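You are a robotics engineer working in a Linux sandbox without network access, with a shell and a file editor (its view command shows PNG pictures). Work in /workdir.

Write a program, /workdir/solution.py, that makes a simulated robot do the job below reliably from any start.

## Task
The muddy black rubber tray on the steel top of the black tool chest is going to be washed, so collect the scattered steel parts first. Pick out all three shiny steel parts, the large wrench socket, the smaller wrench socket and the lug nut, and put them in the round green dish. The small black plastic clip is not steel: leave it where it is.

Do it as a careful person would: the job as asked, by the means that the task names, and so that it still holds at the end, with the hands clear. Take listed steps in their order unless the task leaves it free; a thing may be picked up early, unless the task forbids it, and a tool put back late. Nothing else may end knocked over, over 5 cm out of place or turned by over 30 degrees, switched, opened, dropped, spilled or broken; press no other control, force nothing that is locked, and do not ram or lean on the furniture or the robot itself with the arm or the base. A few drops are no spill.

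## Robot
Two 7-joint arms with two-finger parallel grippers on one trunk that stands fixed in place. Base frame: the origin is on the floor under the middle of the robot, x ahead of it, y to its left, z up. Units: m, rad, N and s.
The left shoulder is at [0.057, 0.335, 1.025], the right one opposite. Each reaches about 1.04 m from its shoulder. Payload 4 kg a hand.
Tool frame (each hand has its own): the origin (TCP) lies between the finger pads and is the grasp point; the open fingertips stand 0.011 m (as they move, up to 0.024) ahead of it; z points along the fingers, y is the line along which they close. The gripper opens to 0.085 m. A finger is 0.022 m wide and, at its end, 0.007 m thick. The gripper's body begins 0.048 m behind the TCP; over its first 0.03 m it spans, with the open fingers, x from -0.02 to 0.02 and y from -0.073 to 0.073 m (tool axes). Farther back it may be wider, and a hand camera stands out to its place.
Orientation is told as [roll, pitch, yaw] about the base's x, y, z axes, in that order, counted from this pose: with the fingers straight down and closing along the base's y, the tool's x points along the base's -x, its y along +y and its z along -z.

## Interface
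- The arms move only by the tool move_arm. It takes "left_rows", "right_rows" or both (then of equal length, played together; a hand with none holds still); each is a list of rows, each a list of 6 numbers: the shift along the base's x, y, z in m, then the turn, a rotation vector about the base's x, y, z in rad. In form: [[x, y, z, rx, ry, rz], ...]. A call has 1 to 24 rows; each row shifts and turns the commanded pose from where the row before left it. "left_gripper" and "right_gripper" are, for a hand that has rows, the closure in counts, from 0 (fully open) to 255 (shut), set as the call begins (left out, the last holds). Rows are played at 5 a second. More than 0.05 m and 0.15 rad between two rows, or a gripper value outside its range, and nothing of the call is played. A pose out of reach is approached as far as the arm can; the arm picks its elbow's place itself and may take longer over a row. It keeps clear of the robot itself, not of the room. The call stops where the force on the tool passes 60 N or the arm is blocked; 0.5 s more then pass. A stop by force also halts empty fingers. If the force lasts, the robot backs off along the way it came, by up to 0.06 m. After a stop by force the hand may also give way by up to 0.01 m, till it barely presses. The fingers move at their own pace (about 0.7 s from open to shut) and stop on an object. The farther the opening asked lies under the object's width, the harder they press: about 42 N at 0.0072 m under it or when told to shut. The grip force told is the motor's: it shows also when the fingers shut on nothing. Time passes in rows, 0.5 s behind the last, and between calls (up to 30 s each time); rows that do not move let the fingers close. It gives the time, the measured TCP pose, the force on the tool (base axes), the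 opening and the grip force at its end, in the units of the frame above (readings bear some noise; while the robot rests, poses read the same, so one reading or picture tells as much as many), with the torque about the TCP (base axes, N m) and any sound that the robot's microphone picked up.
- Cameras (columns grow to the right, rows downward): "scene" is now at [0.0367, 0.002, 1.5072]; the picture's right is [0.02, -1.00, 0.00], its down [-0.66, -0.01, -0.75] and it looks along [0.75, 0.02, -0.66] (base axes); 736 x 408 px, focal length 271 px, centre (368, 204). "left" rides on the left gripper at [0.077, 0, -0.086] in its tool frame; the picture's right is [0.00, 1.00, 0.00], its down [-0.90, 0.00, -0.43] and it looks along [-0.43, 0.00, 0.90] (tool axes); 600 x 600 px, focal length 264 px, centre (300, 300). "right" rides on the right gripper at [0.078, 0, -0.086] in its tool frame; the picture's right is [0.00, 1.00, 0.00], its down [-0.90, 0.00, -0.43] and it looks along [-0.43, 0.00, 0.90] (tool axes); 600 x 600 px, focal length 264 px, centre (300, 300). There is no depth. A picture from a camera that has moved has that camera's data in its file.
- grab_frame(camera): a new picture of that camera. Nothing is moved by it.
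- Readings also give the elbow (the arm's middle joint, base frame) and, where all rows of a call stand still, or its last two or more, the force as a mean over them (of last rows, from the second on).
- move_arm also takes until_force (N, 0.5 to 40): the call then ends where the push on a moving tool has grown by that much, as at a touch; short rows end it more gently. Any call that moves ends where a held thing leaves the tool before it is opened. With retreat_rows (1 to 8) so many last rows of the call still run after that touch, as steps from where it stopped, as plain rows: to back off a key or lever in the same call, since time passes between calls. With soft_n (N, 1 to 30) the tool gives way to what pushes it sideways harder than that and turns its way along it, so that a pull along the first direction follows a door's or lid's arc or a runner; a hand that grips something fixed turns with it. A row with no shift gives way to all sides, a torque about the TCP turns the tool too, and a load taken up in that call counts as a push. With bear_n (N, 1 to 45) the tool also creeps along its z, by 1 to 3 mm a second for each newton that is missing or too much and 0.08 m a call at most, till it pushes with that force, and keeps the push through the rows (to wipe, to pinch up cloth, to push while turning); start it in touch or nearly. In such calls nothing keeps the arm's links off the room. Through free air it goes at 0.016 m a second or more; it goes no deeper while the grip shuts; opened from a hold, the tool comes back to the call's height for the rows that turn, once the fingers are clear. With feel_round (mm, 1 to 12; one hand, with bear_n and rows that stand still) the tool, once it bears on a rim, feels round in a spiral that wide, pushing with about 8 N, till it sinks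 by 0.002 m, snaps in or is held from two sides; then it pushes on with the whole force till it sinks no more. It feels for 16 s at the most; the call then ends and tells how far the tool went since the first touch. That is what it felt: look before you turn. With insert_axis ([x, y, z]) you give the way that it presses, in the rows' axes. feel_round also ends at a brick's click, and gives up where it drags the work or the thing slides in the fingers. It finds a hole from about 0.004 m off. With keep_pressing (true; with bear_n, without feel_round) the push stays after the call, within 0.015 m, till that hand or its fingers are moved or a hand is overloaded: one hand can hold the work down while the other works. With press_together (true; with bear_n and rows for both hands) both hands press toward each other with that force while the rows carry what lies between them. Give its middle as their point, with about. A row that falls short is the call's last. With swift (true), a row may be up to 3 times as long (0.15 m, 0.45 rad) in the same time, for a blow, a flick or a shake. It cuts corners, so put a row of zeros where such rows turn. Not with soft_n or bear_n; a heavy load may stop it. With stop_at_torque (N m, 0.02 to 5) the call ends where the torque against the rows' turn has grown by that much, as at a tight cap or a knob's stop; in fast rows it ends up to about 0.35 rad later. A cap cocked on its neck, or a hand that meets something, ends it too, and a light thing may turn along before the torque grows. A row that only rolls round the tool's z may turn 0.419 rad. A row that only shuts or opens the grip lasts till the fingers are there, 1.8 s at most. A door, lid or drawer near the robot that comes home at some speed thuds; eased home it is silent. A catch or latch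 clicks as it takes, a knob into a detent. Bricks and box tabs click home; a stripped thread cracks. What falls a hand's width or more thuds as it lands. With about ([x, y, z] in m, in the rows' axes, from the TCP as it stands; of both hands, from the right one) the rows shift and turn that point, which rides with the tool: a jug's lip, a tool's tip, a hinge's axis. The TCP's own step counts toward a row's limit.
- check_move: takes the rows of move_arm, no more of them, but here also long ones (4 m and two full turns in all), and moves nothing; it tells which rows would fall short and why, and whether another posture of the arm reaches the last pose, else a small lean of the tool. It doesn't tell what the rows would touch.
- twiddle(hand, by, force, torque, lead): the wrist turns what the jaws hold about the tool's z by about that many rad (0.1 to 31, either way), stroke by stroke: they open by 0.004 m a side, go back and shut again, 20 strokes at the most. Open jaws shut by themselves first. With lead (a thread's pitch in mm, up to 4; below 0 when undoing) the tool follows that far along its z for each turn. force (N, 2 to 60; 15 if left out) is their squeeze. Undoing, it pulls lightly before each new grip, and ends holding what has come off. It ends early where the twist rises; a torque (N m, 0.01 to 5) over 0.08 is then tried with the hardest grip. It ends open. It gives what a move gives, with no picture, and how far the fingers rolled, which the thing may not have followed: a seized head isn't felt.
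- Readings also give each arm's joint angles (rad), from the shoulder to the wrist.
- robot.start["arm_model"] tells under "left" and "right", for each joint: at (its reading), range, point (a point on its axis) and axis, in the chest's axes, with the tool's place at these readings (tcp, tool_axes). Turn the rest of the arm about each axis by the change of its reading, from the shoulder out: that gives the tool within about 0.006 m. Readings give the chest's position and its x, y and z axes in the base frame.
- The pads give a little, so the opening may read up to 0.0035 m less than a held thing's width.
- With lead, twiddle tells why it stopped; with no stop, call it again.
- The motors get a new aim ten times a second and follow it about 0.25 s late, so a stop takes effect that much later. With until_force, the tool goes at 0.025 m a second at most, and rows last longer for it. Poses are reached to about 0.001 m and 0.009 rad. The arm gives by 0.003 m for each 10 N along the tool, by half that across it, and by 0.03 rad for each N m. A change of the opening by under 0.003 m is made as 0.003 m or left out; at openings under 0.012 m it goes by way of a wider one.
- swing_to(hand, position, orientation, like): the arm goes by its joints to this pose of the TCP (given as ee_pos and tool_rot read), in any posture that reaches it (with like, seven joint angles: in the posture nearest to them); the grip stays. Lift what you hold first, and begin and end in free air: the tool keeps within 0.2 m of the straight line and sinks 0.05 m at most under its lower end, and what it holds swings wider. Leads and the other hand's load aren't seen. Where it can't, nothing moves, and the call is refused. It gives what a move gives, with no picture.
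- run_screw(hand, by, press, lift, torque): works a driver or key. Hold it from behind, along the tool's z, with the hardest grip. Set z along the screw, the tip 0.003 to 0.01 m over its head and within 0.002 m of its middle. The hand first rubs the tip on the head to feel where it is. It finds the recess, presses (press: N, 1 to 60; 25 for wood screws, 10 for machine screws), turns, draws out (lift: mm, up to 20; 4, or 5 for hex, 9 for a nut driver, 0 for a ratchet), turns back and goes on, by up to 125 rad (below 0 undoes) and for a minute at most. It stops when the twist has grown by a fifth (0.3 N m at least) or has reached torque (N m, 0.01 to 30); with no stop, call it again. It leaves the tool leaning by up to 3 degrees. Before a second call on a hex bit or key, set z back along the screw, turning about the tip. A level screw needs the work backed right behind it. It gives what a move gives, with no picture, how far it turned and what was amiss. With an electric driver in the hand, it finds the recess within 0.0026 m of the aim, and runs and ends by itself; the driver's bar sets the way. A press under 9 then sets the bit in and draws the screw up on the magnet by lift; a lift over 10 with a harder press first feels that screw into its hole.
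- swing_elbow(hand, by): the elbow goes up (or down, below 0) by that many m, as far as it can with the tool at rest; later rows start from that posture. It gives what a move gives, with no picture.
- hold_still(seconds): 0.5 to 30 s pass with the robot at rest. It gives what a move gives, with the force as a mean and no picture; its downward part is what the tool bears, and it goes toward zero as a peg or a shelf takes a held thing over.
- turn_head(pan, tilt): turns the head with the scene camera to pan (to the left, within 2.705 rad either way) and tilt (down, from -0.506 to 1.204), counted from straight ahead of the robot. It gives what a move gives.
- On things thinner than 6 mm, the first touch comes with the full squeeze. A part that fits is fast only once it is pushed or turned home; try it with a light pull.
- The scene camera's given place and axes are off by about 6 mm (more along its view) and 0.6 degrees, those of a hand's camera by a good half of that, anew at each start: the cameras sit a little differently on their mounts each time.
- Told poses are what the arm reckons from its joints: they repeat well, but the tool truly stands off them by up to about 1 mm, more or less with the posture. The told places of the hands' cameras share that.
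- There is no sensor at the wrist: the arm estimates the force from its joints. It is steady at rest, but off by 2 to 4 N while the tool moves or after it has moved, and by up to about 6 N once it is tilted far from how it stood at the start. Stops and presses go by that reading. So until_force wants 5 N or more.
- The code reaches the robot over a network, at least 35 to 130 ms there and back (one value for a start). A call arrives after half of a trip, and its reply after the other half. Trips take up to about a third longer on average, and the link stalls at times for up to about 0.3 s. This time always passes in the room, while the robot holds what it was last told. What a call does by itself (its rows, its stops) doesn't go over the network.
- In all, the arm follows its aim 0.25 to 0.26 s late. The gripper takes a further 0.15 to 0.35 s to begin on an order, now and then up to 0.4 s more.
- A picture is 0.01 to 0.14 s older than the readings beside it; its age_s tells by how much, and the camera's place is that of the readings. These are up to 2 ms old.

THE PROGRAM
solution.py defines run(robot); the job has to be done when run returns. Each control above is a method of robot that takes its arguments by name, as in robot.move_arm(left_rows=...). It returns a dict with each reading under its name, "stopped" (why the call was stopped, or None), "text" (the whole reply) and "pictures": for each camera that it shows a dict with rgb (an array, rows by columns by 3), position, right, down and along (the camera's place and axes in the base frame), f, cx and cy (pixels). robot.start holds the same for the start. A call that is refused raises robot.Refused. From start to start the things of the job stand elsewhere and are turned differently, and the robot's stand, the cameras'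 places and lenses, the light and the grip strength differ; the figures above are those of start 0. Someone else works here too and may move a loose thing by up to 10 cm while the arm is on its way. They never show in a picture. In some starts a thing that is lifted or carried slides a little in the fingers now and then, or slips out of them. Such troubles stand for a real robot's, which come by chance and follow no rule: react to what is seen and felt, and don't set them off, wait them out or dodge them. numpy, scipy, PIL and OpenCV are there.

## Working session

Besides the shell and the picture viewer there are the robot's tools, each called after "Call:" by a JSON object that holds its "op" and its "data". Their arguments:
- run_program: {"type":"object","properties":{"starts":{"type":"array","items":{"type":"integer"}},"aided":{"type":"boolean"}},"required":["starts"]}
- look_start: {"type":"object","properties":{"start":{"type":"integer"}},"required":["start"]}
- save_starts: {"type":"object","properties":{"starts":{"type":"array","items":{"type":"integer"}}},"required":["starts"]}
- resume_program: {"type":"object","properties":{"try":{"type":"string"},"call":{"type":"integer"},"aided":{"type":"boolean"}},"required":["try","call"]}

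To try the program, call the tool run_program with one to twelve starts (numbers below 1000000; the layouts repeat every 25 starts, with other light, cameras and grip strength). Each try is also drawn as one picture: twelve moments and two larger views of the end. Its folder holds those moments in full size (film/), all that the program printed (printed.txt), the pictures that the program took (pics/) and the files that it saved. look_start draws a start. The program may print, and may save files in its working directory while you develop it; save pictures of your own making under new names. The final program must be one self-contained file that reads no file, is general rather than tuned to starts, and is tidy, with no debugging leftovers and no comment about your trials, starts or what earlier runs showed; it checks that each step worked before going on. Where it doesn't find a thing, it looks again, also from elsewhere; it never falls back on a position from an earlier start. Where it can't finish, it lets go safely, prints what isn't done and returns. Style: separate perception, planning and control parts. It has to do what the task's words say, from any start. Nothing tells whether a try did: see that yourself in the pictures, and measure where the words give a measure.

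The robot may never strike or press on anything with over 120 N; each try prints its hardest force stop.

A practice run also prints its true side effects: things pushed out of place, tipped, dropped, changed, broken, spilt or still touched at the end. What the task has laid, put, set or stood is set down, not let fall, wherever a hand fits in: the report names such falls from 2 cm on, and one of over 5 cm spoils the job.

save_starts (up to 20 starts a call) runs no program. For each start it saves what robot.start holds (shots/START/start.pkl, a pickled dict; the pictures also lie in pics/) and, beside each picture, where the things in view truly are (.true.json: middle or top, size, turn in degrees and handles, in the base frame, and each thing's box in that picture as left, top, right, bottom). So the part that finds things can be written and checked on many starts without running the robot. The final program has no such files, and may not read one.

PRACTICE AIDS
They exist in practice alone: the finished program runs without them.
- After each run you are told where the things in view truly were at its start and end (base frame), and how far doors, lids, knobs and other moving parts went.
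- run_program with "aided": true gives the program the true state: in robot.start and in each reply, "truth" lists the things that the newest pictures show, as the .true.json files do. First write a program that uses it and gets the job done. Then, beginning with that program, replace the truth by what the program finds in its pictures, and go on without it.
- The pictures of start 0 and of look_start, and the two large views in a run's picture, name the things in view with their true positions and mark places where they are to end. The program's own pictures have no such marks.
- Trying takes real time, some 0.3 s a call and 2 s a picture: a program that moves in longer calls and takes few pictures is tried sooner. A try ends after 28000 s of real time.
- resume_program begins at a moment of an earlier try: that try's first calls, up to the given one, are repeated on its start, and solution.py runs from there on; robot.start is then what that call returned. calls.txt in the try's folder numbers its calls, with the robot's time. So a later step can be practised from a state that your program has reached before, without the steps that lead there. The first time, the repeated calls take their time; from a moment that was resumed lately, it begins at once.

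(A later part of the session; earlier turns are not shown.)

```bash
cd /workdir; ls -R runs/002_start0; cat runs/002_start0/calls.txt | cut -c1-200; grep -E "right_ee_pos|right_joint|reach|right_tool_rot|allow" runs/002_start0/printed.txt | grep -v stopped; head -c 2500 runs/002_start0/printed.txt
```

```text
runs/002_start0:
calls.txt
film
film.png
log.pkl
pics
printed.txt
solution.py

runs/002_start0/film:
00_0s.png
01_0s.png
02_6s.png
03_6s.png
04_7s.png
05_7s.png
06_12s.png
07_12s.png
08_18s.png
09_18s.png
10_18s.png
11_18s.png

runs/002_start0/pics:
000_left.json
000_left.png
000_right.json
000_right.png
000_scene.json
000_scene.png
004_scene.json
004_scene.png
006_right.json
006_right.png
009_right.json
009_right.png
011_right.json
011_right.png
013_right.json
013_right.png
015_right.json
015_right.png
017_right.json
017_right.png
020_right.json
020_right.png
1 5.7 s move_arm
2 6.9 s turn_head
3 7.0 s grab_frame
4 11.2 s move_arm
5 11.3 s grab_frame
6 12.1 s move_arm
7 12.2 s grab_frame
8 13.0 s move_arm
9 13.1 s grab_frame
10 14.1 s move_arm
11 14.2 s grab_frame
12 15.6 s move_arm
13 15.7 s grab_frame
14 16.5 s move_arm
15 16.6 s grab_frame
16 17.7 s move_arm
17 17.8 s grab_frame
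right_ee_pos: [0.35, -0.4955, 1.2383]
right_tool_rot: [0.002, 0.0, 0.0]
right_joint angles: [-1.428, 0.492, -1.761, 1.119, 0.552, 2.056, 3.061]
right hand out of reach, approached as far as the arm can: row 10 (row 10: joint 6, 7 at its end (1 is at the shoulder); short by 0.019 m and 0.0 rad)
right joints allow a turn about the tool's z of: [6.283, 0.0]
right_ee_pos: [0.3503, -0.4948, 1.2384]
right_tool_rot: [0.0, 0.0, 0.0]
right_joint angles: [-1.428, 0.492, -1.761, 1.119, 0.552, 2.054, 3.06]
right_ee_pos: [0.5152, -0.1489, 1.2267]
right_tool_rot: [-0.002, -0.007, 0.0]
right_joint angles: [0.375, 0.525, -0.01, 0.559, 0.01, 2.054, 2.761]
right hand out of reach, approached as far as the arm can: row 11 (row 11: joint 6 at its end (1 is at the shoulder); short by 0.034 m and 0.0 rad)
right joints allow a turn about the tool's z of: [5.934, -0.349]
right_ee_pos: [0.5219, -0.1397, 1.2236]
right_tool_rot: [0.007, -0.016, 0.0]
right_joint angles: [0.384, 0.543, -0.014, 0.539, 0.009, 2.044, 2.749]
right hand out of reach, approached as far as the arm can: row 1 (row 1: joint 6 at its end (1 is at the shoulder); short by 0.027 m and 0.0 rad)
right joints allow a turn about the tool's z of: [5.934, -0.349]
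right_ee_pos: [0.5337, -0.1208, 1.2133]
right_tool_rot: [0.005, -0.015, -0.002]
right_joint angles: [0.41, 0.597, -0.016, 0.476, 0.01, 2.051, 2.723]
right hand out of reach, approached as far as the arm can: row 1 (row 1: joint 6 at its end (1 is at the shoulder); short by 0.013 m and 0.0 rad)
right joints allow a turn about the tool's z of: [5.76, -0.349]
right_ee_pos: [0.5429, -0.0991, 1.2049]
right_tool_rot: [0.005, -0.023, 0.0]
right_joint angles: [0.419, 0.654, -0.119, 0.405, 0.089, 2.063, 2.672]
right hand out of reach, approached as far as the arm can: row 1 (row 1: joint 6 at its end (1 is at the shoulder); short by 0.013 m and 0.017 rad)
right joints allow a turn about the tool's z of: [5.76, -0.349]
right_ee_pos: [0.5864, -0.0203, 1.1272]
right_tool_rot: [0.009, -0.016, -0.003]
right_joint angles: [0.52, 0.901, -0.106, 0.175, 0.096, 2.049, 2.597]
right hand out of reach, approached as far as the arm can: row 4 (row 4: joint 6 at its end (1 is at the shoulder); short by 0.011 m and 0.0 rad)
right joints allow a turn about the tool's z of: [5.76, -0.349]
right_ee_pos: [0.5959, -0.0327, 1.1281]
right_tool_rot: [0.012, -0.017, -0.003]
right_joint angles: [0.496, 0.918, -0.106, 0.133, 0.096, 2.07, 2.625]
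right hand out of reach, approached as far as the arm can: row 1 (row 1: joint 6 at its end (1 is at the shoulder); short by 0.022 m and 0.0 rad)
right joints allow a turn about the tool's z of: [5.76, -0.349]
right_ee_pos: [0.6119, -0.0541, 1.1231]
right_tool_rot: [0.012, -0.023, -0.004]
right_joint angles: [0.454, 0.922, -0.105, 0.143, 0.096, 2.053, 2.667]
right hand out of reach, approached as far as the arm can: row 1 (row 1: joint 6 at its end (1 is at the shoulder); short by 0.013 m and 0.0 rad)
right joints allow a turn about the tool's z of: [5.76, -0.349]
[{'name': 'socket', 'centre': [0.685, 0.24, 1.043], 'size': [0.037, 0.037, 0.04], 'yaw': -90.0, 'tilt': 0, 'foot_top_z': [1.023, 1.063]}, {'name': 'detergent dish', 'centre': [0.795, -0.273, 1.031], 'size': [0.136, 0.129, 0.031], 'yaw': 137.0, 'tilt': 0, 'foot_top_z': [1.016, 1.047]}, {'name': 'socket', 'centre': [0.605, 0.01, 1.041], 'size': [0.027, 0.027, 0.037], 'yaw': -90.0, 'tilt': 0, 'foot_top_z': [1.023, 1.06]}, {'name': 'lug nut', 'centre': [0.695, 0.12, 1.039], 'size': [0.022, 0.019, 0.032], 'yaw': -90.0, 'tilt': 0, 'foot_top_z': [1.023, 1.055]}, {'name': 'chest key', 'centre': [0.57, -0.259, 1.02], 'size': [0.008, 0.024, 0.043], 'yaw': -90.0, 'tilt': 90, 'foot_top_z': [1.016, 1.024]}, {'name': 'chest lock knob', 'centre': [0.479, -0.035, 0.947], 'handles': [[0.476, -0.035, 0.947]], 'moves': 'turns', 'axis': [1.0, 0.0, 0.0], 'pivot': [0.494, -0.035, 0.947], 'now': 0.0, 'shut_open': [0.0, 90.0]}, {'name': 'trim clip', 'centre': [0.585, 0.16, 1.032], 'size': [0.022, 0.022, 0.019], 'yaw': -90.0, 'tilt': 0, 'foot_top_z': [1.023, 1.042]}]
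time: 5.7
left_ee_pos: [0.3061, 0.5786, 1.2379]
left_tool_rot: [0.0, 0.0, 0.0]
left_contact_force: [-1.3, 0.5, 1.6]
left_ft_torque: [-0.1, -0.24, 0.11]
left_gripper_width: 0.0853
left_grip_force: 0.0
left_joint angles: [-0.571, 0.124, 0.276, 1.11, -0.035, 1.913, -2.307]
left_elbow: [0.1021, 0.3638, 1.4421]
right_ee_pos: [0.35, -0.4955, 1.2383]
right_tool_rot: [0.002, 0.0, 0.0]
right_contact_force: [0.6, -2.5, 2.4]
right_ft_torque: [0.29, 0.26, 0.07]
right_gripper_width: 0.0853
right_grip_force: 0.0
right_joint angles: [-1.428, 0.492, -1.761, 1.119, 0.552, 2.056, 3.061]
right_elbow: [0.0751, -0.5231, 1.3981]
right hand out of reach, approached as far as the arm can: row 10 (row 10: joint 6, 7 at its end (1 is at the shoulder); short by 0.019 m and 0.0 rad)
right joints allow a turn about the tool's z of: [6.283, 0.0]
chest position: [0.0001, 0.0001, 1.025]
chest axes: [[1.0, 0.0, 0.0], [0.0, 1.0, 0.0], [0.0, 0.0, 1.0]]
head pan, tilt: [0.021, 0.716]
['stopped', 'text', 'time', 'left_ee_pos', 'left_tool_rot', 'left_contact_force', 'left_ft_torque', 'left_gripper_width', 'left_grip_force', 'left_joint angles', 'left_elbow', 'right_ee_pos', 'right_tool_rot', 'right_contact_force', 'right_ft_torque', 'right_gripper_width', 'right_grip_force', 'right_joint angles', 'right_elbow', 'right hand out of reach, approached as far as the arm can', "right joints allow a turn about the tool's z of", 'chest position', 'chest axes', 'h
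```

View /workdir/runs/002_start0/film.png

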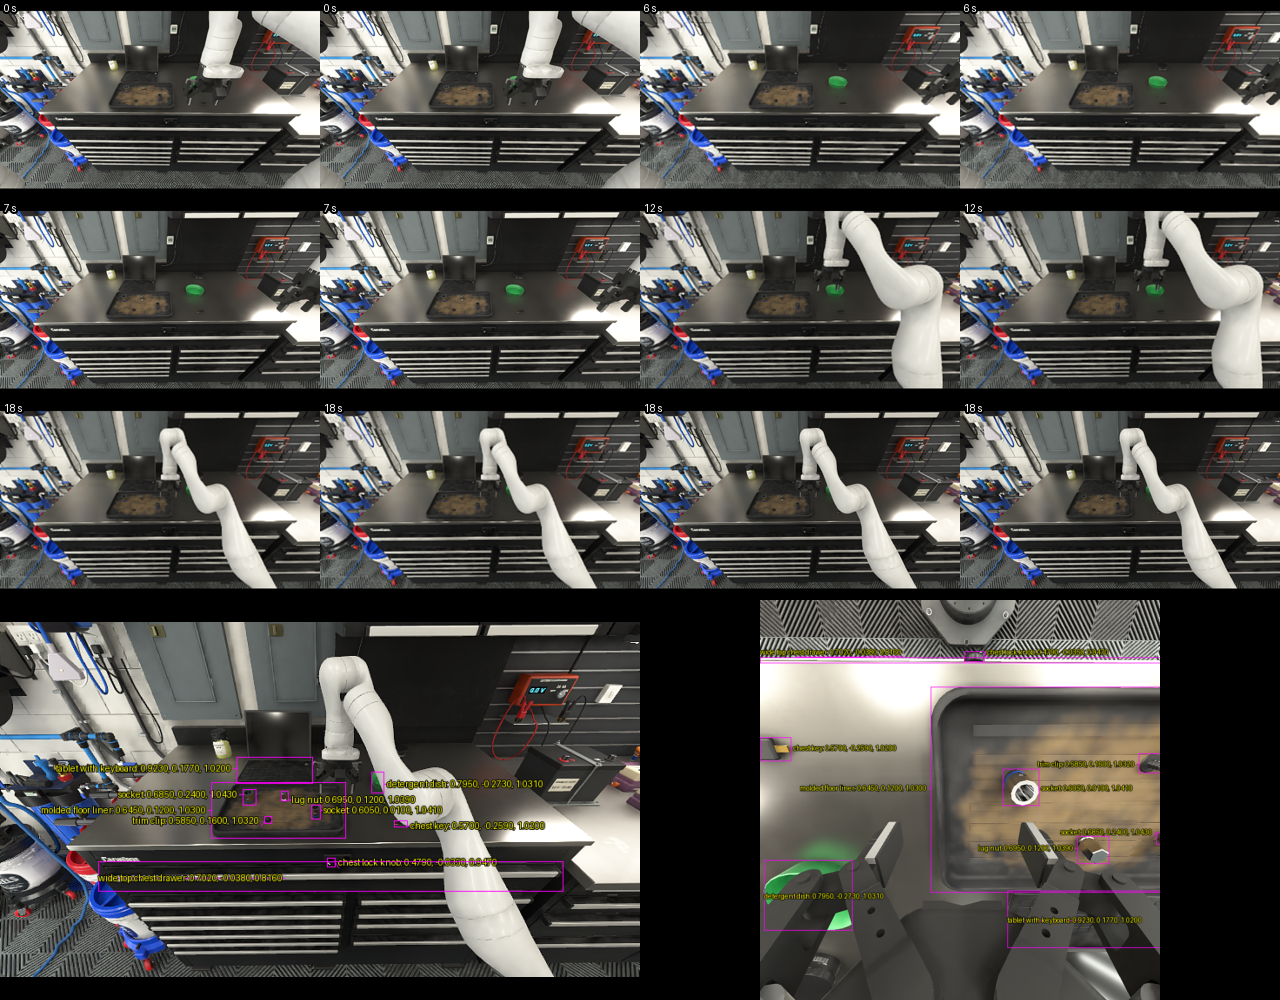

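```bash
cd /workdir; mkdir -p dev; cat > dev/kin.py <<'EOF'
import numpy as np, pickle
from scipy.spatial.transform import Rotation as Rot
from scipy.optimize import least_squares
class Arm:
    def __init__(s, start, hand):
        m=start['arm_model'][hand]; s.q0=np.array(m['at']); s.rng=np.array(m['range'])
        s.P=np.array(m['point']); s.A=np.array(m['axis']); s.A/=np.linalg.norm(s.A,axis=1)[:,None]
        s.tcp=np.array(m['tcp']); s.R0=np.array(m['tool_axes']).T; s.c=np.array(start['chest position'])
    def fk(s,q):
        R=np.eye(3); t=np.zeros(3); pts=[]
        for p,a,d in zip(s.P,s.A,q-s.q0):
            pts.append(R@p+t+s.c)
            Rj=Rot.from_rotvec(a*d).as_matrix(); t=t+R@(p-Rj@p); R=R@Rj
        return R@s.tcp+t+s.c, R@s.R0, np.array(pts)
    def ik(s,p,R,q):
        def f(x):
            a,b,_=s.fk(x); return np.r_[a-p,0.3*Rot.from_matrix(b@R.T).as_rotvec(),1e-3*x[2]]
        r=least_squares(f,np.clip(q,s.rng[:,0]+.06,s.rng[:,1]-.06),bounds=(s.rng[:,0]+.05,s.rng[:,1]-.05))
        return r.x,np.linalg.norm(r.fun[:6])
def frame(az,tilt):
    z=np.array([np.sin(tilt)*np.cos(az),np.sin(tilt)*np.sin(az),-np.cos(tilt)])
    x=np.array([np.cos(tilt)*np.cos(az),np.cos(tilt)*np.sin(az),np.sin(tilt)])
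    return np.c_[x,np.cross(z,x),z]
if __name__=='__main__':
    st=pickle.load(open('shots/0/start.pkl','rb'))
    for h in ['right','left']:
        a=Arm(st,h); print(np.linalg.norm(a.P[3]-a.P[1]),np.linalg.norm(a.P[5]-a.P[3]),np.linalg.norm(a.tcp-a.P[5]))
    a=Arm(st,'right')
    for z in [1.04,1.10,1.16,1.22]:
      for tilt in [0,15,25,35,45,55]:
        ok=[]
        for d in np.arange(0.3,1.02,0.02):
            az=0.6
            p=np.array([0.06+d*np.cos(az),-0.335+d*np.sin(az),z])
            q,e=a.ik(p,frame(az,np.radians(tilt)),np.array([az,0.8,0,0.8,0,1.2,-0.0]))
            if e<1e-3: ok.append(round(d,2))
        print(z,tilt,ok[:1],ok[-1:],len(ok))
    for h,sg in [('right',-1),('left',1)]:
        a=Arm(st,h)
        print(a.ik(np.array([0.65,sg*0.1,1.1]),frame(-sg*0.4,0.6),np.array([0.4*-1*sg*(1 if h=='right' else 1),0.8,0,0.8,0,1.2,0])))
EOF
python dev/kin.py
```

```text
0.4208107056622966 0.3143712614091816 0.30950003231017603
0.4207300678582409 0.31447017346641953 0.3095000646203487
1.04 0 [np.float64(0.3)] [np.float64(0.66)] 19
1.04 15 [np.float64(0.3)] [np.float64(0.74)] 23
1.04 25 [np.float64(0.3)] [np.float64(0.8)] 26
1.04 35 [np.float64(0.3)] [np.float64(0.86)] 29
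1.04 45 [np.float64(0.32)] [np.float64(0.9)] 30
1.04 55 [np.float64(0.42)] [np.float64(0.96)] 28
1.1 0 [np.float64(0.3)] [np.float64(0.62)] 17
1.1 15 [np.float64(0.3)] [np.float64(0.7)] 21
1.1 25 [np.float64(0.3)] [np.float64(0.76)] 24
1.1 35 [np.float64(0.3)] [np.float64(0.82)] 27
1.1 45 [np.float64(0.3)] [np.float64(0.88)] 30
1.1 55 [np.float64(0.3)] [np.float64(0.94)] 33
1.16 0 [np.float64(0.3)] [np.float64(0.56)] 14
1.16 15 [np.float64(0.3)] [np.float64(0.66)] 19
1.16 25 [np.float64(0.3)] [np.float64(0.74)] 23
1.16 35 [np.float64(0.3)] [np.float64(0.8)] 26
1.16 45 [np.float64(0.3)] [np.float64(0.86)] 29
1.16 55 [np.float64(0.3)] [np.float64(0.92)] 32
1.22 0 [np.float64(0.3)] [np.float64(0.48)] 10
1.22 15 [np.float64(0.3)] [np.float64(0.62)] 17
1.22 25 [np.float64(0.3)] [np.float64(0.68)] 20
1.22 35 [np.float64(0.3)] [np.float64(0.76)] 24
1.22 45 [np.float64(0.3)] [np.float64(0.82)] 27
1.22 55 [np.float64(0.3)] [np.float64(0.88)] 30
(array([ 3.57920362e-01,  3.65621336e-01, -3.14844209e-09,  1.40542887e+00,
       -3.40412923e-02,  7.71286809e-01,  5.91492918e-02]), np.float64(2.2337705936997783e-11))
(array([ 3.58202981e-01,  3.65372578e-01, -6.32941768e-07,  1.40572660e+00,
       -3.38961580e-02,  7.71028248e-01,  5.89441357e-02]), np.float64(9.223821020893703e-10))
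```

View /workdir/runs/002_start0/pics/020_right.png

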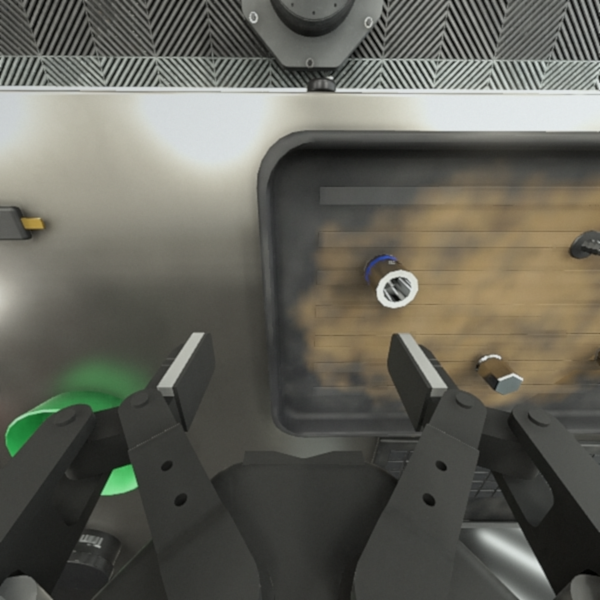

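```bash
cd /workdir; cat > dev/common.py <<'EOF'
import numpy as np, pickle
from scipy.spatial.transform import Rotation as Rot
HOME=np.diag([-1.,1,-1])
SH={'right':np.array([0.06,-0.335]),'left':np.array([0.06,0.335])}
def frame(az,tilt):
    z=np.array([np.sin(tilt)*np.cos(az),np.sin(tilt)*np.sin(az),-np.cos(tilt)])
    x=np.array([np.cos(tilt)*np.cos(az),np.cos(tilt)*np.sin(az),np.sin(tilt)])
    return np.c_[x,np.cross(z,x),z]
def azim(hand,p):
    d=np.array(p[:2])-SH[hand]; return np.arctan2(d[1],d[0])
class H:
    def __init__(s,robot): s.robot=robot; s.r=robot.start; s.log=[]; s.truth=robot.start.get('truth')
    def pose(s,hand):
        return np.array(s.r[hand+'_ee_pos']), Rot.from_euler('xyz',s.r[hand+'_tool_rot']).as_matrix()@HOME
    def show(s,hand,tag=''):
        r=s.r
        print(tag,'t',r['time'],r[hand+'_ee_pos'],r[hand+'_tool_rot'],'q',r[hand+'_joint angles'],'F',r[hand+'_contact_force'],'w',r[hand+'_gripper_width'],r[hand+'_grip_force'],'elb',r[hand+'_elbow'],r['stopped'],[l for l in r['text'].split('\n') if 'reach' in l or 'sound' in l or 'heard' in l])
    def goto(s,hand,p,R=None,grip=None,step=0.04,**kw):
        cur,R0=s.pose(hand)
        if R is None: R=R0
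        d=np.array(p)-cur; w=Rot.from_matrix(R@R0.T).as_rotvec()
        n=int(max(1,np.ceil(np.linalg.norm(d)/step),np.ceil(np.linalg.norm(w)/0.14)))
        kw[hand+'_rows']=[list(d/n)+list(w/n)]*n
        if grip is not None: kw[hand+'_gripper']=grip
        s.r=s.robot.move_arm(**kw); s.show(hand,'goto'); return s.r
    def swing(s,hand,p,R,like):
        s.r=s.robot.swing_to(hand=hand,position=list(map(float,p)),orientation=list(map(float,Rot.from_matrix(R@HOME).as_euler('xyz'))),like=like); s.show(hand,'swing')
    def snap(s,cam,tag=''):
        r=s.robot.grab_frame(camera=cam)
        s.log.append(dict(cam=cam,pic=r['pictures'][cam],truth=r.get('truth'),tag=tag,pose=None if cam=='scene' else s.pose(cam),width=None if cam=='scene' else s.r[cam+'_gripper_width']))
        return r
    def save(s): pickle.dump(s.log,open('log.pkl','wb'))
    def thing(s,name,k=0,truth=None):
        l=sorted([t for t in (truth or s.truth) if t['name']==name],key=lambda t:-max(t['size'][:2])); return np.array(l[k]['centre'])
EOF
cat dev/common.py > solution.py; cat >> solution.py <<'EOF'
def run(robot):
    h=H(robot); rad=np.radians
    h.swing('right',[0.42,-0.55,1.25],frame(-0.5,rad(35)),[-0.5,0.2,0,1.2,0,1.2,0])
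    h.swing('left',[0.42,0.55,1.25],frame(0.5,rad(35)),[-0.5,0.2,0,1.2,0,1.2,0])
    h.r=robot.turn_head(pan=0.0,tilt=0.65)
    h.truth=h.snap('scene')['truth']
    nut=h.thing('lug nut'); dish=h.thing('detergent dish'); big=h.thing('socket',0); small=h.thing('socket',1)
    def over(hand,p,z,tilt,back=0,side=0):
        az=azim(hand,p); u=np.array([np.cos(az),np.sin(az)]); v=np.array([-u[1],u[0]])
        h.goto(hand,list(p[:2]-back*u+side*v)+[z],frame(az,rad(tilt))); h.snap(hand)
    over('right',dish,1.16,40,0.08); over('right',dish,1.10,40,0.04)
    over('right',nut,1.20,40,0.12,-0.03); over('right',nut,1.20,40,0.12,0.03)
    over('right',small,1.10,40,0.03); over('right',small,1.10,40,0.03,0.03)
    over('right',nut,1.10,45,0.03); over('right',nut,1.10,45,0.03,0.03)
    h.snap('scene')
    h.goto('right',[0.45,-0.45,1.22],frame(-0.3,rad(35)))
    over('left',nut,1.20,35,0.08); over('left',big,1.10,35,0.03); over('left',big,1.10,35,0.03,0.03)
    h.save()
EOF
```

```text
(no output)
```

Call:
{"op": "run_program", "data": {"starts": [0], "aided": true}}

```text
start 0: the program ran to its end; ended at 45 s after 28 calls; force stops 0; side effects: none; picture: runs/003_start0/film.png
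truly, at the start (base frame, m): socket middle [0.685, 0.24, 1.043], turned -90.0 degrees; detergent dish middle [0.795, -0.273, 1.031], turned 137.0 degrees; socket middle [0.605, 0.01, 1.041], turned -90.0 degrees; lug nut middle [0.695, 0.12, 1.039], turned -90.0 degrees; chest key middle [0.57, -0.259, 1.02], turned -90.0 degrees; chest lock knob middle [0.479, -0.035, 0.947], turned to 0.0 degrees (shut 0.0, open 90.0); trim clip middle [0.585, 0.16, 1.032], turned -90.0 degrees
truly, at the end (base frame, m): socket middle [0.615, 0.273, 1.043], turned -91.0 degrees; detergent dish middle [0.795, -0.273, 1.031], turned 137.0 degrees; socket middle [0.605, 0.01, 1.041], turned -90.0 degrees; lug nut middle [0.695, 0.12, 1.039], turned -90.0 degrees; trim clip middle [0.585, 0.16, 1.032], turned -90.0 degrees; molded floor liner middle [0.645, 0.12, 1.03], turned -90.0 degrees; tablet with keyboard middle [0.923, 0.177, 1.02], turned -93.0 degrees; chest key middle [0.57, -0.259, 1.02], turned -90.0 degrees; tablet power key middle [0.938, 0.051, 1.028], slid to -0.0 (shut 0.0, open 0.003); tablet screen middle [1.015, 0.172, 1.126], turned to 110.1 degrees (shut 0.0, open 115.0); chest lock knob middle [0.479, -0.035, 0.947], turned to 0.0 degrees (shut 0.0, open 90.0); first left chest drawer middle [0.718, 0.294, 0.681], slid to 0.0 (shut 0.0, open 0.464); wide top chest drawer middle [0.702, -0.038, 0.816], slid to 0.0 (shut 0.0, open 0.464); lid middle [1.05, 0.445, 1.128], turned -90.0 degrees; wax jar middle [1.05, 0.445, 1.076], turned -90.0 degrees
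truly, parts that move: chest lock knob turns from 0 (shut) to 90 (open) degrees: 0 at the start, 0 to 0 on the way, 0 at the end; wide top chest drawer slides from 0 (shut) to 464 (open) mm: 0 at the start, 0 to 0 on the way, 0 at the end; tablet power key slides from 0 (shut) to 3 (open) mm: -0 at the start, -0 to -0 on the way, -0 at the end; tablet screen turns from 0 (shut) to 115 (open) degrees: 110.1 at the start, 110.1 to 110.1 on the way, 110.1 at the end; first left chest drawer slides from 0 (shut) to 464 (open) mm: 0 at the start, 0 to 0 on the way, 0 at the end
-0.688, -0.148, -0.075, 1.517, -0.08, 1.168, 0.119] F [3.0, -2.4, -2.0] w 0.0853 0.1 elb [0.008, -0.2941, 1.441] None []
swing t 15.8 [0.4198, 0.5496, 1.2504] [0.002, 0.611, -2.637] q [-0.737, -0.15, -0.117, 1.517, -0.089, 1.166, 0.12] F [0.0, -0.6, -0.8] w 0.0853 0.1 elb [0.0091, 0.2911, 1.441] None []
goto t 20.6 [0.7147, -0.2797, 1.1603] [-0.002, 0.697, -3.063] q [-0.23, 0.391, -0.475, 1.279, 0.3, 0.824, -0.197] F [0.5, -1.0, -1.5] w 0.0853 0.0 elb [0.212, -0.372, 1.4149] None []
goto t 21.9 [0.7547, -0.2763, 1.1] [-0.002, 0.701, -3.054] q [-0.185, 0.504, -0.429, 1.297, 0.353, 0.691, -0.227] F [2.0, -1.9, -1.2] w 0.0853 0.0 elb [0.2572, -0.373, 1.394] None []
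goto t 24.5 [0.6144, 0.0262, 1.1999] [0.012, 0.7, -2.515] q [0.176, 0.422, -0.641, 1.143, 0.363, 0.958, -0.164] F [-0.5, -0.9, 0.1] w 0.0853 0.0 elb [0.227, -0.3069, 1.41] None []
goto t 26.4 [0.5814, 0.0742, 1.1988] [-0.005, 0.698, -2.525] q [0.318, 0.417, -0.606, 1.143, 0.419, 0.97, -0.297] F [-0.5, -2.1, -1.0] w 0.0853 0.1 elb [0.221, -0.2841, 1.411] None []
goto t 28.7 [0.5799, -0.0048, 1.1003] [-0.003, 0.697, -2.578] q [0.127, 0.33, -0.579, 1.58, 0.372, 0.606, -0.284] F [0.0, -1.1, 0.5] w 0.0853 0.0 elb [0.1931, -0.319, 1.424] None []
goto t 29.6 [0.5641, 0.0181, 1.0997] [-0.002, 0.698, -2.578] q [0.222, 0.323, -0.543, 1.581, 0.422, 0.614, -0.382] F [2.7, -0.6, 0.0] w 0.0853 0.0 elb [0.189, -0.3079, 1.425] None []
goto t 31.1 [0.6701, 0.1043, 1.0999] [0.003, 0.778, -2.515] q [0.337, 0.616, -0.529, 1.194, 0.543, 0.653, -0.342] F [-0.9, 0.0, -1.5] w 0.0853 0.2 elb [0.289, -0.2561, 1.3698] None []
goto t 32.8 [0.6529, 0.1251, 1.1013] [-0.002, 0.796, -2.522] q [0.403, 0.599, -0.487, 1.222, 0.571, 0.627, -0.419] F [0.3, -1.7, -2.0] w 0.0853 0.1 elb [0.278, -0.2441, 1.3742] None []
goto t 37.5 [0.4504, -0.4487, 1.2191] [0.003, 0.609, 2.843] q [-0.274, -0.195, 0.014, 1.653, 0.014, 1.075, -0.014] F [1.6, -1.6, 0.0] w 0.0853 0.1 elb [-0.02, -0.3132, 1.438] None []
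goto t 41.3 [0.6193, 0.1455, 1.1997] [-0.003, 0.613, 2.808] q [-0.147, 0.295, -0.665, 1.26, 0.284, 1.042, -0.175] F [-0.8, 1.3, 0.9] w 0.0853 0.1 elb [0.1758, 0.3542, 1.4278] None []
goto t 43.6 [0.6555, 0.2445, 1.1004] [-0.003, 0.607, 2.986] q [-0.257, 0.339, -0.552, 1.504, 0.312, 0.752, -0.225] F [-2.1, 1.8, 0.0] w 0.0853 0.0 elb [0.1912, 0.3711, 1.423] None []
goto t 44.6 [0.6595, 0.2741, 1.0994] [0.007, 0.607, 3.0] q [-0.337, 0.344, -0.565, 1.506, 0.264, 0.742, -0.141] F [-0.4, 1.0, -0.1] w 0.0853 0.1 elb [0.1878, 0.3819, 1.4219] None []
```

```bash
cd /workdir; cat > dev/mont.py <<'EOF'
import sys,glob
from PIL import Image,ImageDraw
def mont(files,out,cols=3,size=600):
    rows=(len(files)+cols-1)//cols
    W=Image.new('RGB',(cols*size,rows*size))
    for i,f in enumerate(files):
        im=Image.open(f).convert('RGB'); im.thumbnail((size,size)); ImageDraw.Draw(im).text((3,3),f.split('/')[-1],fill=(255,255,0))
        W.paste(im,((i%cols)*size,(i//cols)*size))
    W.save(out)
if __name__=='__main__':
    mont(sys.argv[4:],sys.argv[1],int(sys.argv[2]),int(sys.argv[3]))
EOF
f=($(ls runs/003_start0/pics/*.png | grep -v 000_)); echo ${f[@]}; python dev/mont.py a.png 3 600 ${f[@]:1:6}; python dev/mont.py b.png 3 600 ${f[@]:7:6}
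```

```text
runs/003_start0/pics/006_scene.png runs/003_start0/pics/008_right.png runs/003_start0/pics/010_right.png runs/003_start0/pics/013_right.png runs/003_start0/pics/015_right.png runs/003_start0/pics/017_right.png runs/003_start0/pics/020_right.png runs/003_start0/pics/022_right.png runs/003_start0/pics/024_right.png runs/003_start0/pics/025_scene.png runs/003_start0/pics/029_left.png runs/003_start0/pics/031_left.png runs/003_start0/pics/033_left.png
```

View /workdir/a.png

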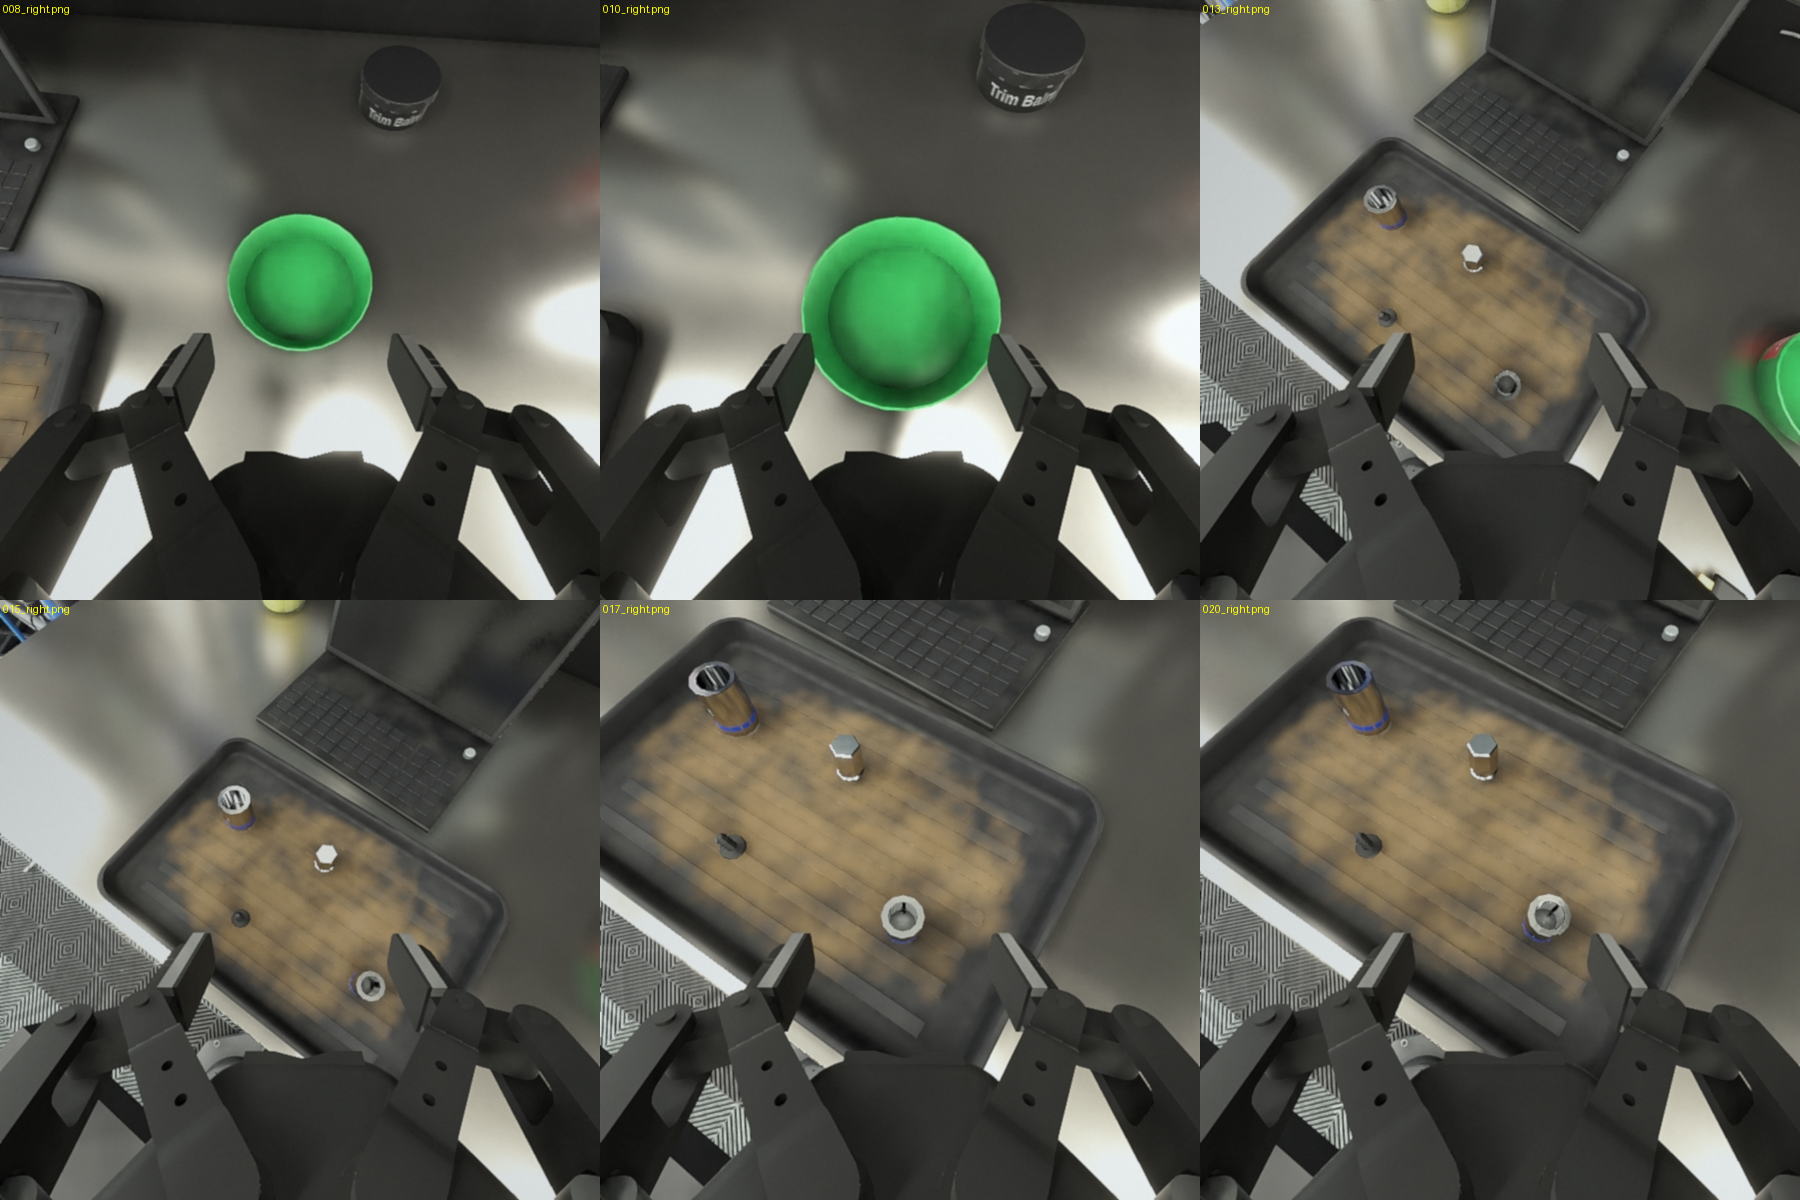

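View /workdir/b.png

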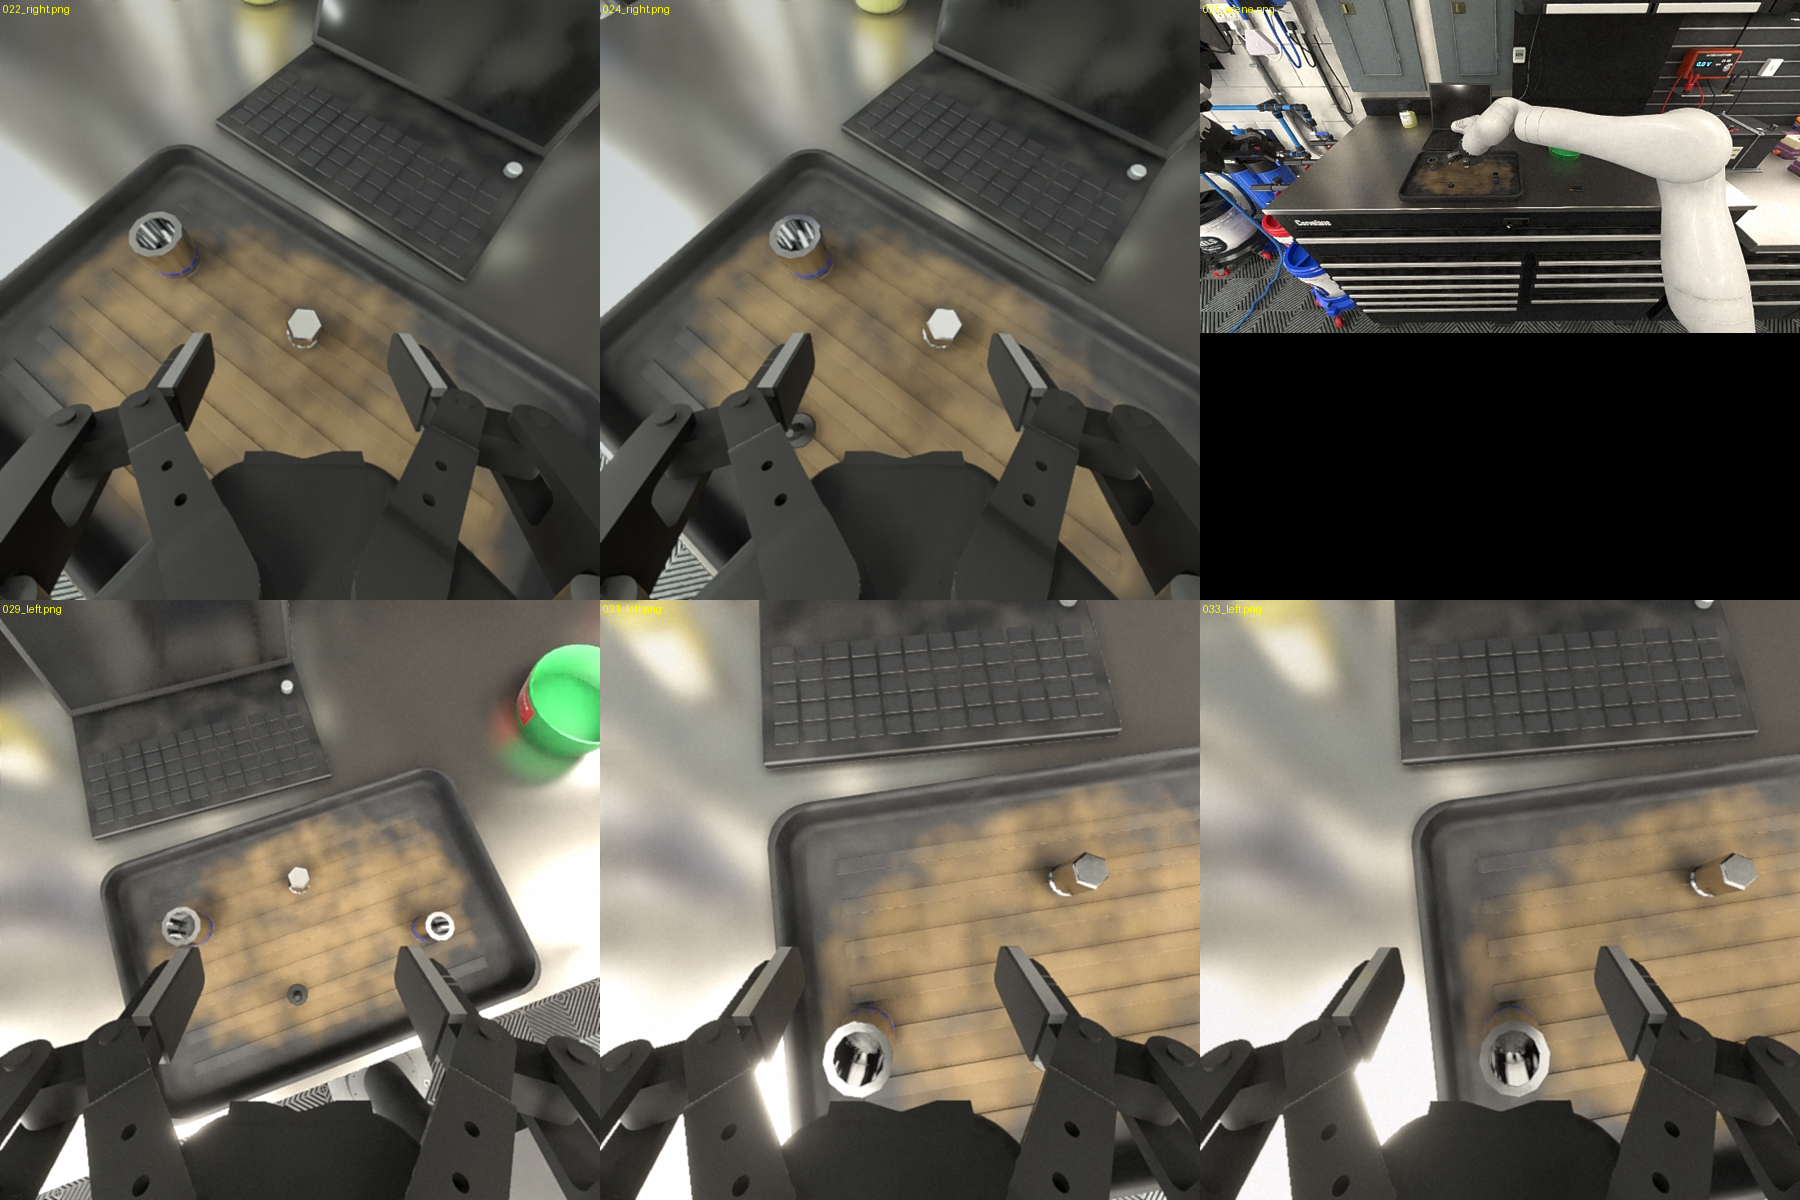

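```bash
cd /workdir; cat > dev/z.py <<'EOF'
import cv2,numpy as np,pickle
tiles=[]
cam=np.array([0.0775,0,-0.086]); R=np.array([[0,1,0],[-0.9028,0,-0.43],[-0.43,0,0.9028]])
def pr(p):
    c=R@(np.array(p)-cam); return 300+263.5*c[:2]/c[2]
for f in ['runs/003_start0/pics/017_right.png','runs/003_start0/pics/031_left.png','shots/3/pics/000_right.png']:
    im=cv2.imread(f)[310:470,130:470]; s=5
    im=cv2.resize(im,None,fx=s,fy=s,interpolation=cv2.INTER_CUBIC)
    im=(255*(im/255.)**0.7).astype(np.uint8)
    for sg in (-1,1):
        for x in (0.011,-0.011):
          for y in (0.0427,0.0497):
            for z in (0.011,-0.0265):
                u=(pr([x,sg*y,z])-[130,310])*s
                cv2.circle(im,tuple(np.int32(u)),3,(0,0,255),-1)
    tiles.append(im)
cv2.imwrite('a.png',np.vstack(tiles)[:,:,:])
EOF
python dev/z.py; python - <<'EOF'
import pickle,numpy as np
L=pickle.load(open('/workdir/runs/003_start0/log.pkl','rb'))
for e in L:
    if e['pose'] is None: continue
    p,R=e['pose']; c=e['pic']
    print(e['cam'],np.round(R.T@(c['position']-p),4),np.round(R.T@c['along'],4),np.round(R.T@c['right'],4),c['age_s'],c['f'])
print(L[-1]['truth'])
EOF
```

```text
right [ 0.0773  0.0011 -0.0854] [-4.305e-01 -1.000e-04  9.025e-01] [-8.e-04  1.e+00 -2.e-04] 0.04 263.5
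right [ 0.0773  0.0009 -0.086 ] [-4.296e-01 -5.000e-04  9.029e-01] [-9.e-04  1.e+00  1.e-04] 0.048 263.5
right [ 0.0775  0.001  -0.0858] [-4.300e-01 -4.000e-04  9.028e-01] [-6.e-04  1.e+00  1.e-04] 0.03 263.5
right [ 0.0773  0.0003 -0.0861] [-4.296e-01  2.000e-04  9.030e-01] [-1.5e-03  1.0e+00 -9.0e-04] 0.026 263.5
right [ 0.0769  0.0006 -0.086 ] [-0.4296 -0.0011  0.903 ] [-5.e-04  1.e+00  1.e-03] 0.05 263.5
right [ 0.0774 -0.0009 -0.0862] [-0.4302 -0.0012  0.9028] [5.000e-04 9.999e-01 1.400e-03] 0.033 263.5
right [ 0.0768  0.0002 -0.0867] [-4.263e-01 -5.000e-04  9.046e-01] [-0.0012  1.     -0.    ] 0.037 263.5
right [ 0.0774  0.0005 -0.0859] [-4.302e-01 -3.000e-04  9.027e-01] [-7.e-04  1.e+00  0.e+00] 0.033 263.5
left [ 0.0764 -0.0008 -0.0858] [-0.4315 -0.0011  0.9021] [-2.000e-04  9.999e-01  1.100e-03] 0.038 263.5
left [ 0.0764 -0.0008 -0.0857] [-0.4304 -0.0011  0.9026] [-9.0000e-04  1.0001e+00  9.0000e-04] 0.032 263.5
left [ 0.076  -0.0002 -0.0863] [-4.293e-01 -8.000e-04  9.032e-01] [-9.0000e-04  1.0001e+00  5.0000e-04] 0.055 263.5
[{'name': 'socket', 'centre': [0.615, 0.273, 1.043], 'size': [0.037, 0.037, 0.04], 'yaw': -91.0, 'tilt': 0, 'foot_top_z': [1.023, 1.063]}, {'name': 'detergent dish', 'centre': [0.795, -0.273, 1.031], 'size': [0.136, 0.129, 0.031], 'yaw': 137.0, 'tilt': 0, 'foot_top_z': [1.016, 1.047]}, {'name': 'socket', 'centre': [0.605, 0.01, 1.041], 'size': [0.027, 0.027, 0.037], 'yaw': -90.0, 'tilt': 0, 'foot_top_z': [1.023, 1.06]}, {'name': 'lug nut', 'centre': [0.695, 0.12, 1.039], 'size': [0.022, 0.019, 0.032], 'yaw': -90.0, 'tilt': 0, 'foot_top_z': [1.023, 1.055]}, {'name': 'trim clip', 'centre': [0.585, 0.16, 1.032], 'size': [0.022, 0.022, 0.019], 'yaw': -90.0, 'tilt': 0, 'foot_top_z': [1.023, 1.042]}, {'name': 'molded floor liner', 'centre': [0.645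, 0.12, 1.03], 'size': [0.4, 0.26, 0.028], 'yaw': -90.0, 'tilt': 0, 'foot_top_z': [1.016, 1.044]}, {'name': 'tablet with keyboard', 'centre': [0.923, 0.177, 1.02], 'size': [0.29, 0.215, 0.008], 'yaw': -93.0, 'tilt': 0, 'foot_top_z': [1.016, 1.024]}, {'name': 'chest key', 'centre': [0.57, -0.259, 1.02], 'size': [0.008, 0.024, 0.043], 'yaw': -90.0, 'tilt': 90, 'foot_top_z': [1.016, 1.024]}, {'name': 'tablet power key', 'centre': [0.938, 0.051, 1.028], 'handles': [[0.938, 0.051, 1.031]], 'moves': 'slides', 'axis': [0.0, 0.0, -1.0], 'now': -0.0, 'shut_open': [0.0, 0.003]}, {'name': 'tablet screen', 'centre': [1.015, 0.172, 1.126], 'handles': [[1.045, 0.17, 1.216]], 'moves': 'turns', 'axis': [0.05, 1.0, 0.0], 'pivot': [0.975, 0.174, 1.028], 'now': 110.1, 'shut_open': [0.0, 115.0]}, {'name': 'chest lock knob', 'centre': [0.479, -0.035, 0.947], 'handles': [[0.476, -0.035, 0.947]], 'moves': 'turns', 'axis': [1.0, 0.0, 0.0], 'pivot': [0.494, -0.035, 0.947], 'now': 0.0, 'shut_open': [0.0, 90.0]}, {'name': 'first left chest drawer', 'centre': [0.718, 0.294, 0.681], 'handles': [[0.47, 0.294, 0.731]], 'moves': 'slides', 'axis': [-1.0, 0.0, 0.0], 'now': 0.0, 'shut_open': [0.0, 0.464]}, {'name': 'wide top chest drawer', 'centre': [0.702, -0.038, 0.816], 'handles': [[0.47, -0.038, 0.89]], 'moves': 'slides', 'axis': [-1.0, 0.0, 0.0], 'now': 0.0, 'shut_open': [0.0, 0.464]}, {'name': 'lid', 'centre': [1.05, 0.445, 1.128], 'size': [0.063, 0.062, 0.022], 'yaw': -90.0, 'tilt': 0, 'foot_top_z': [1.117, 1.139]}, {'name': 'wax jar', 'centre': [1.05, 0.445, 1.076], 'size': [0.074, 0.074, 0.12], 'yaw': -90.0, 'tilt': 0, 'foot_top_z': [1.016, 1.136]}]
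```

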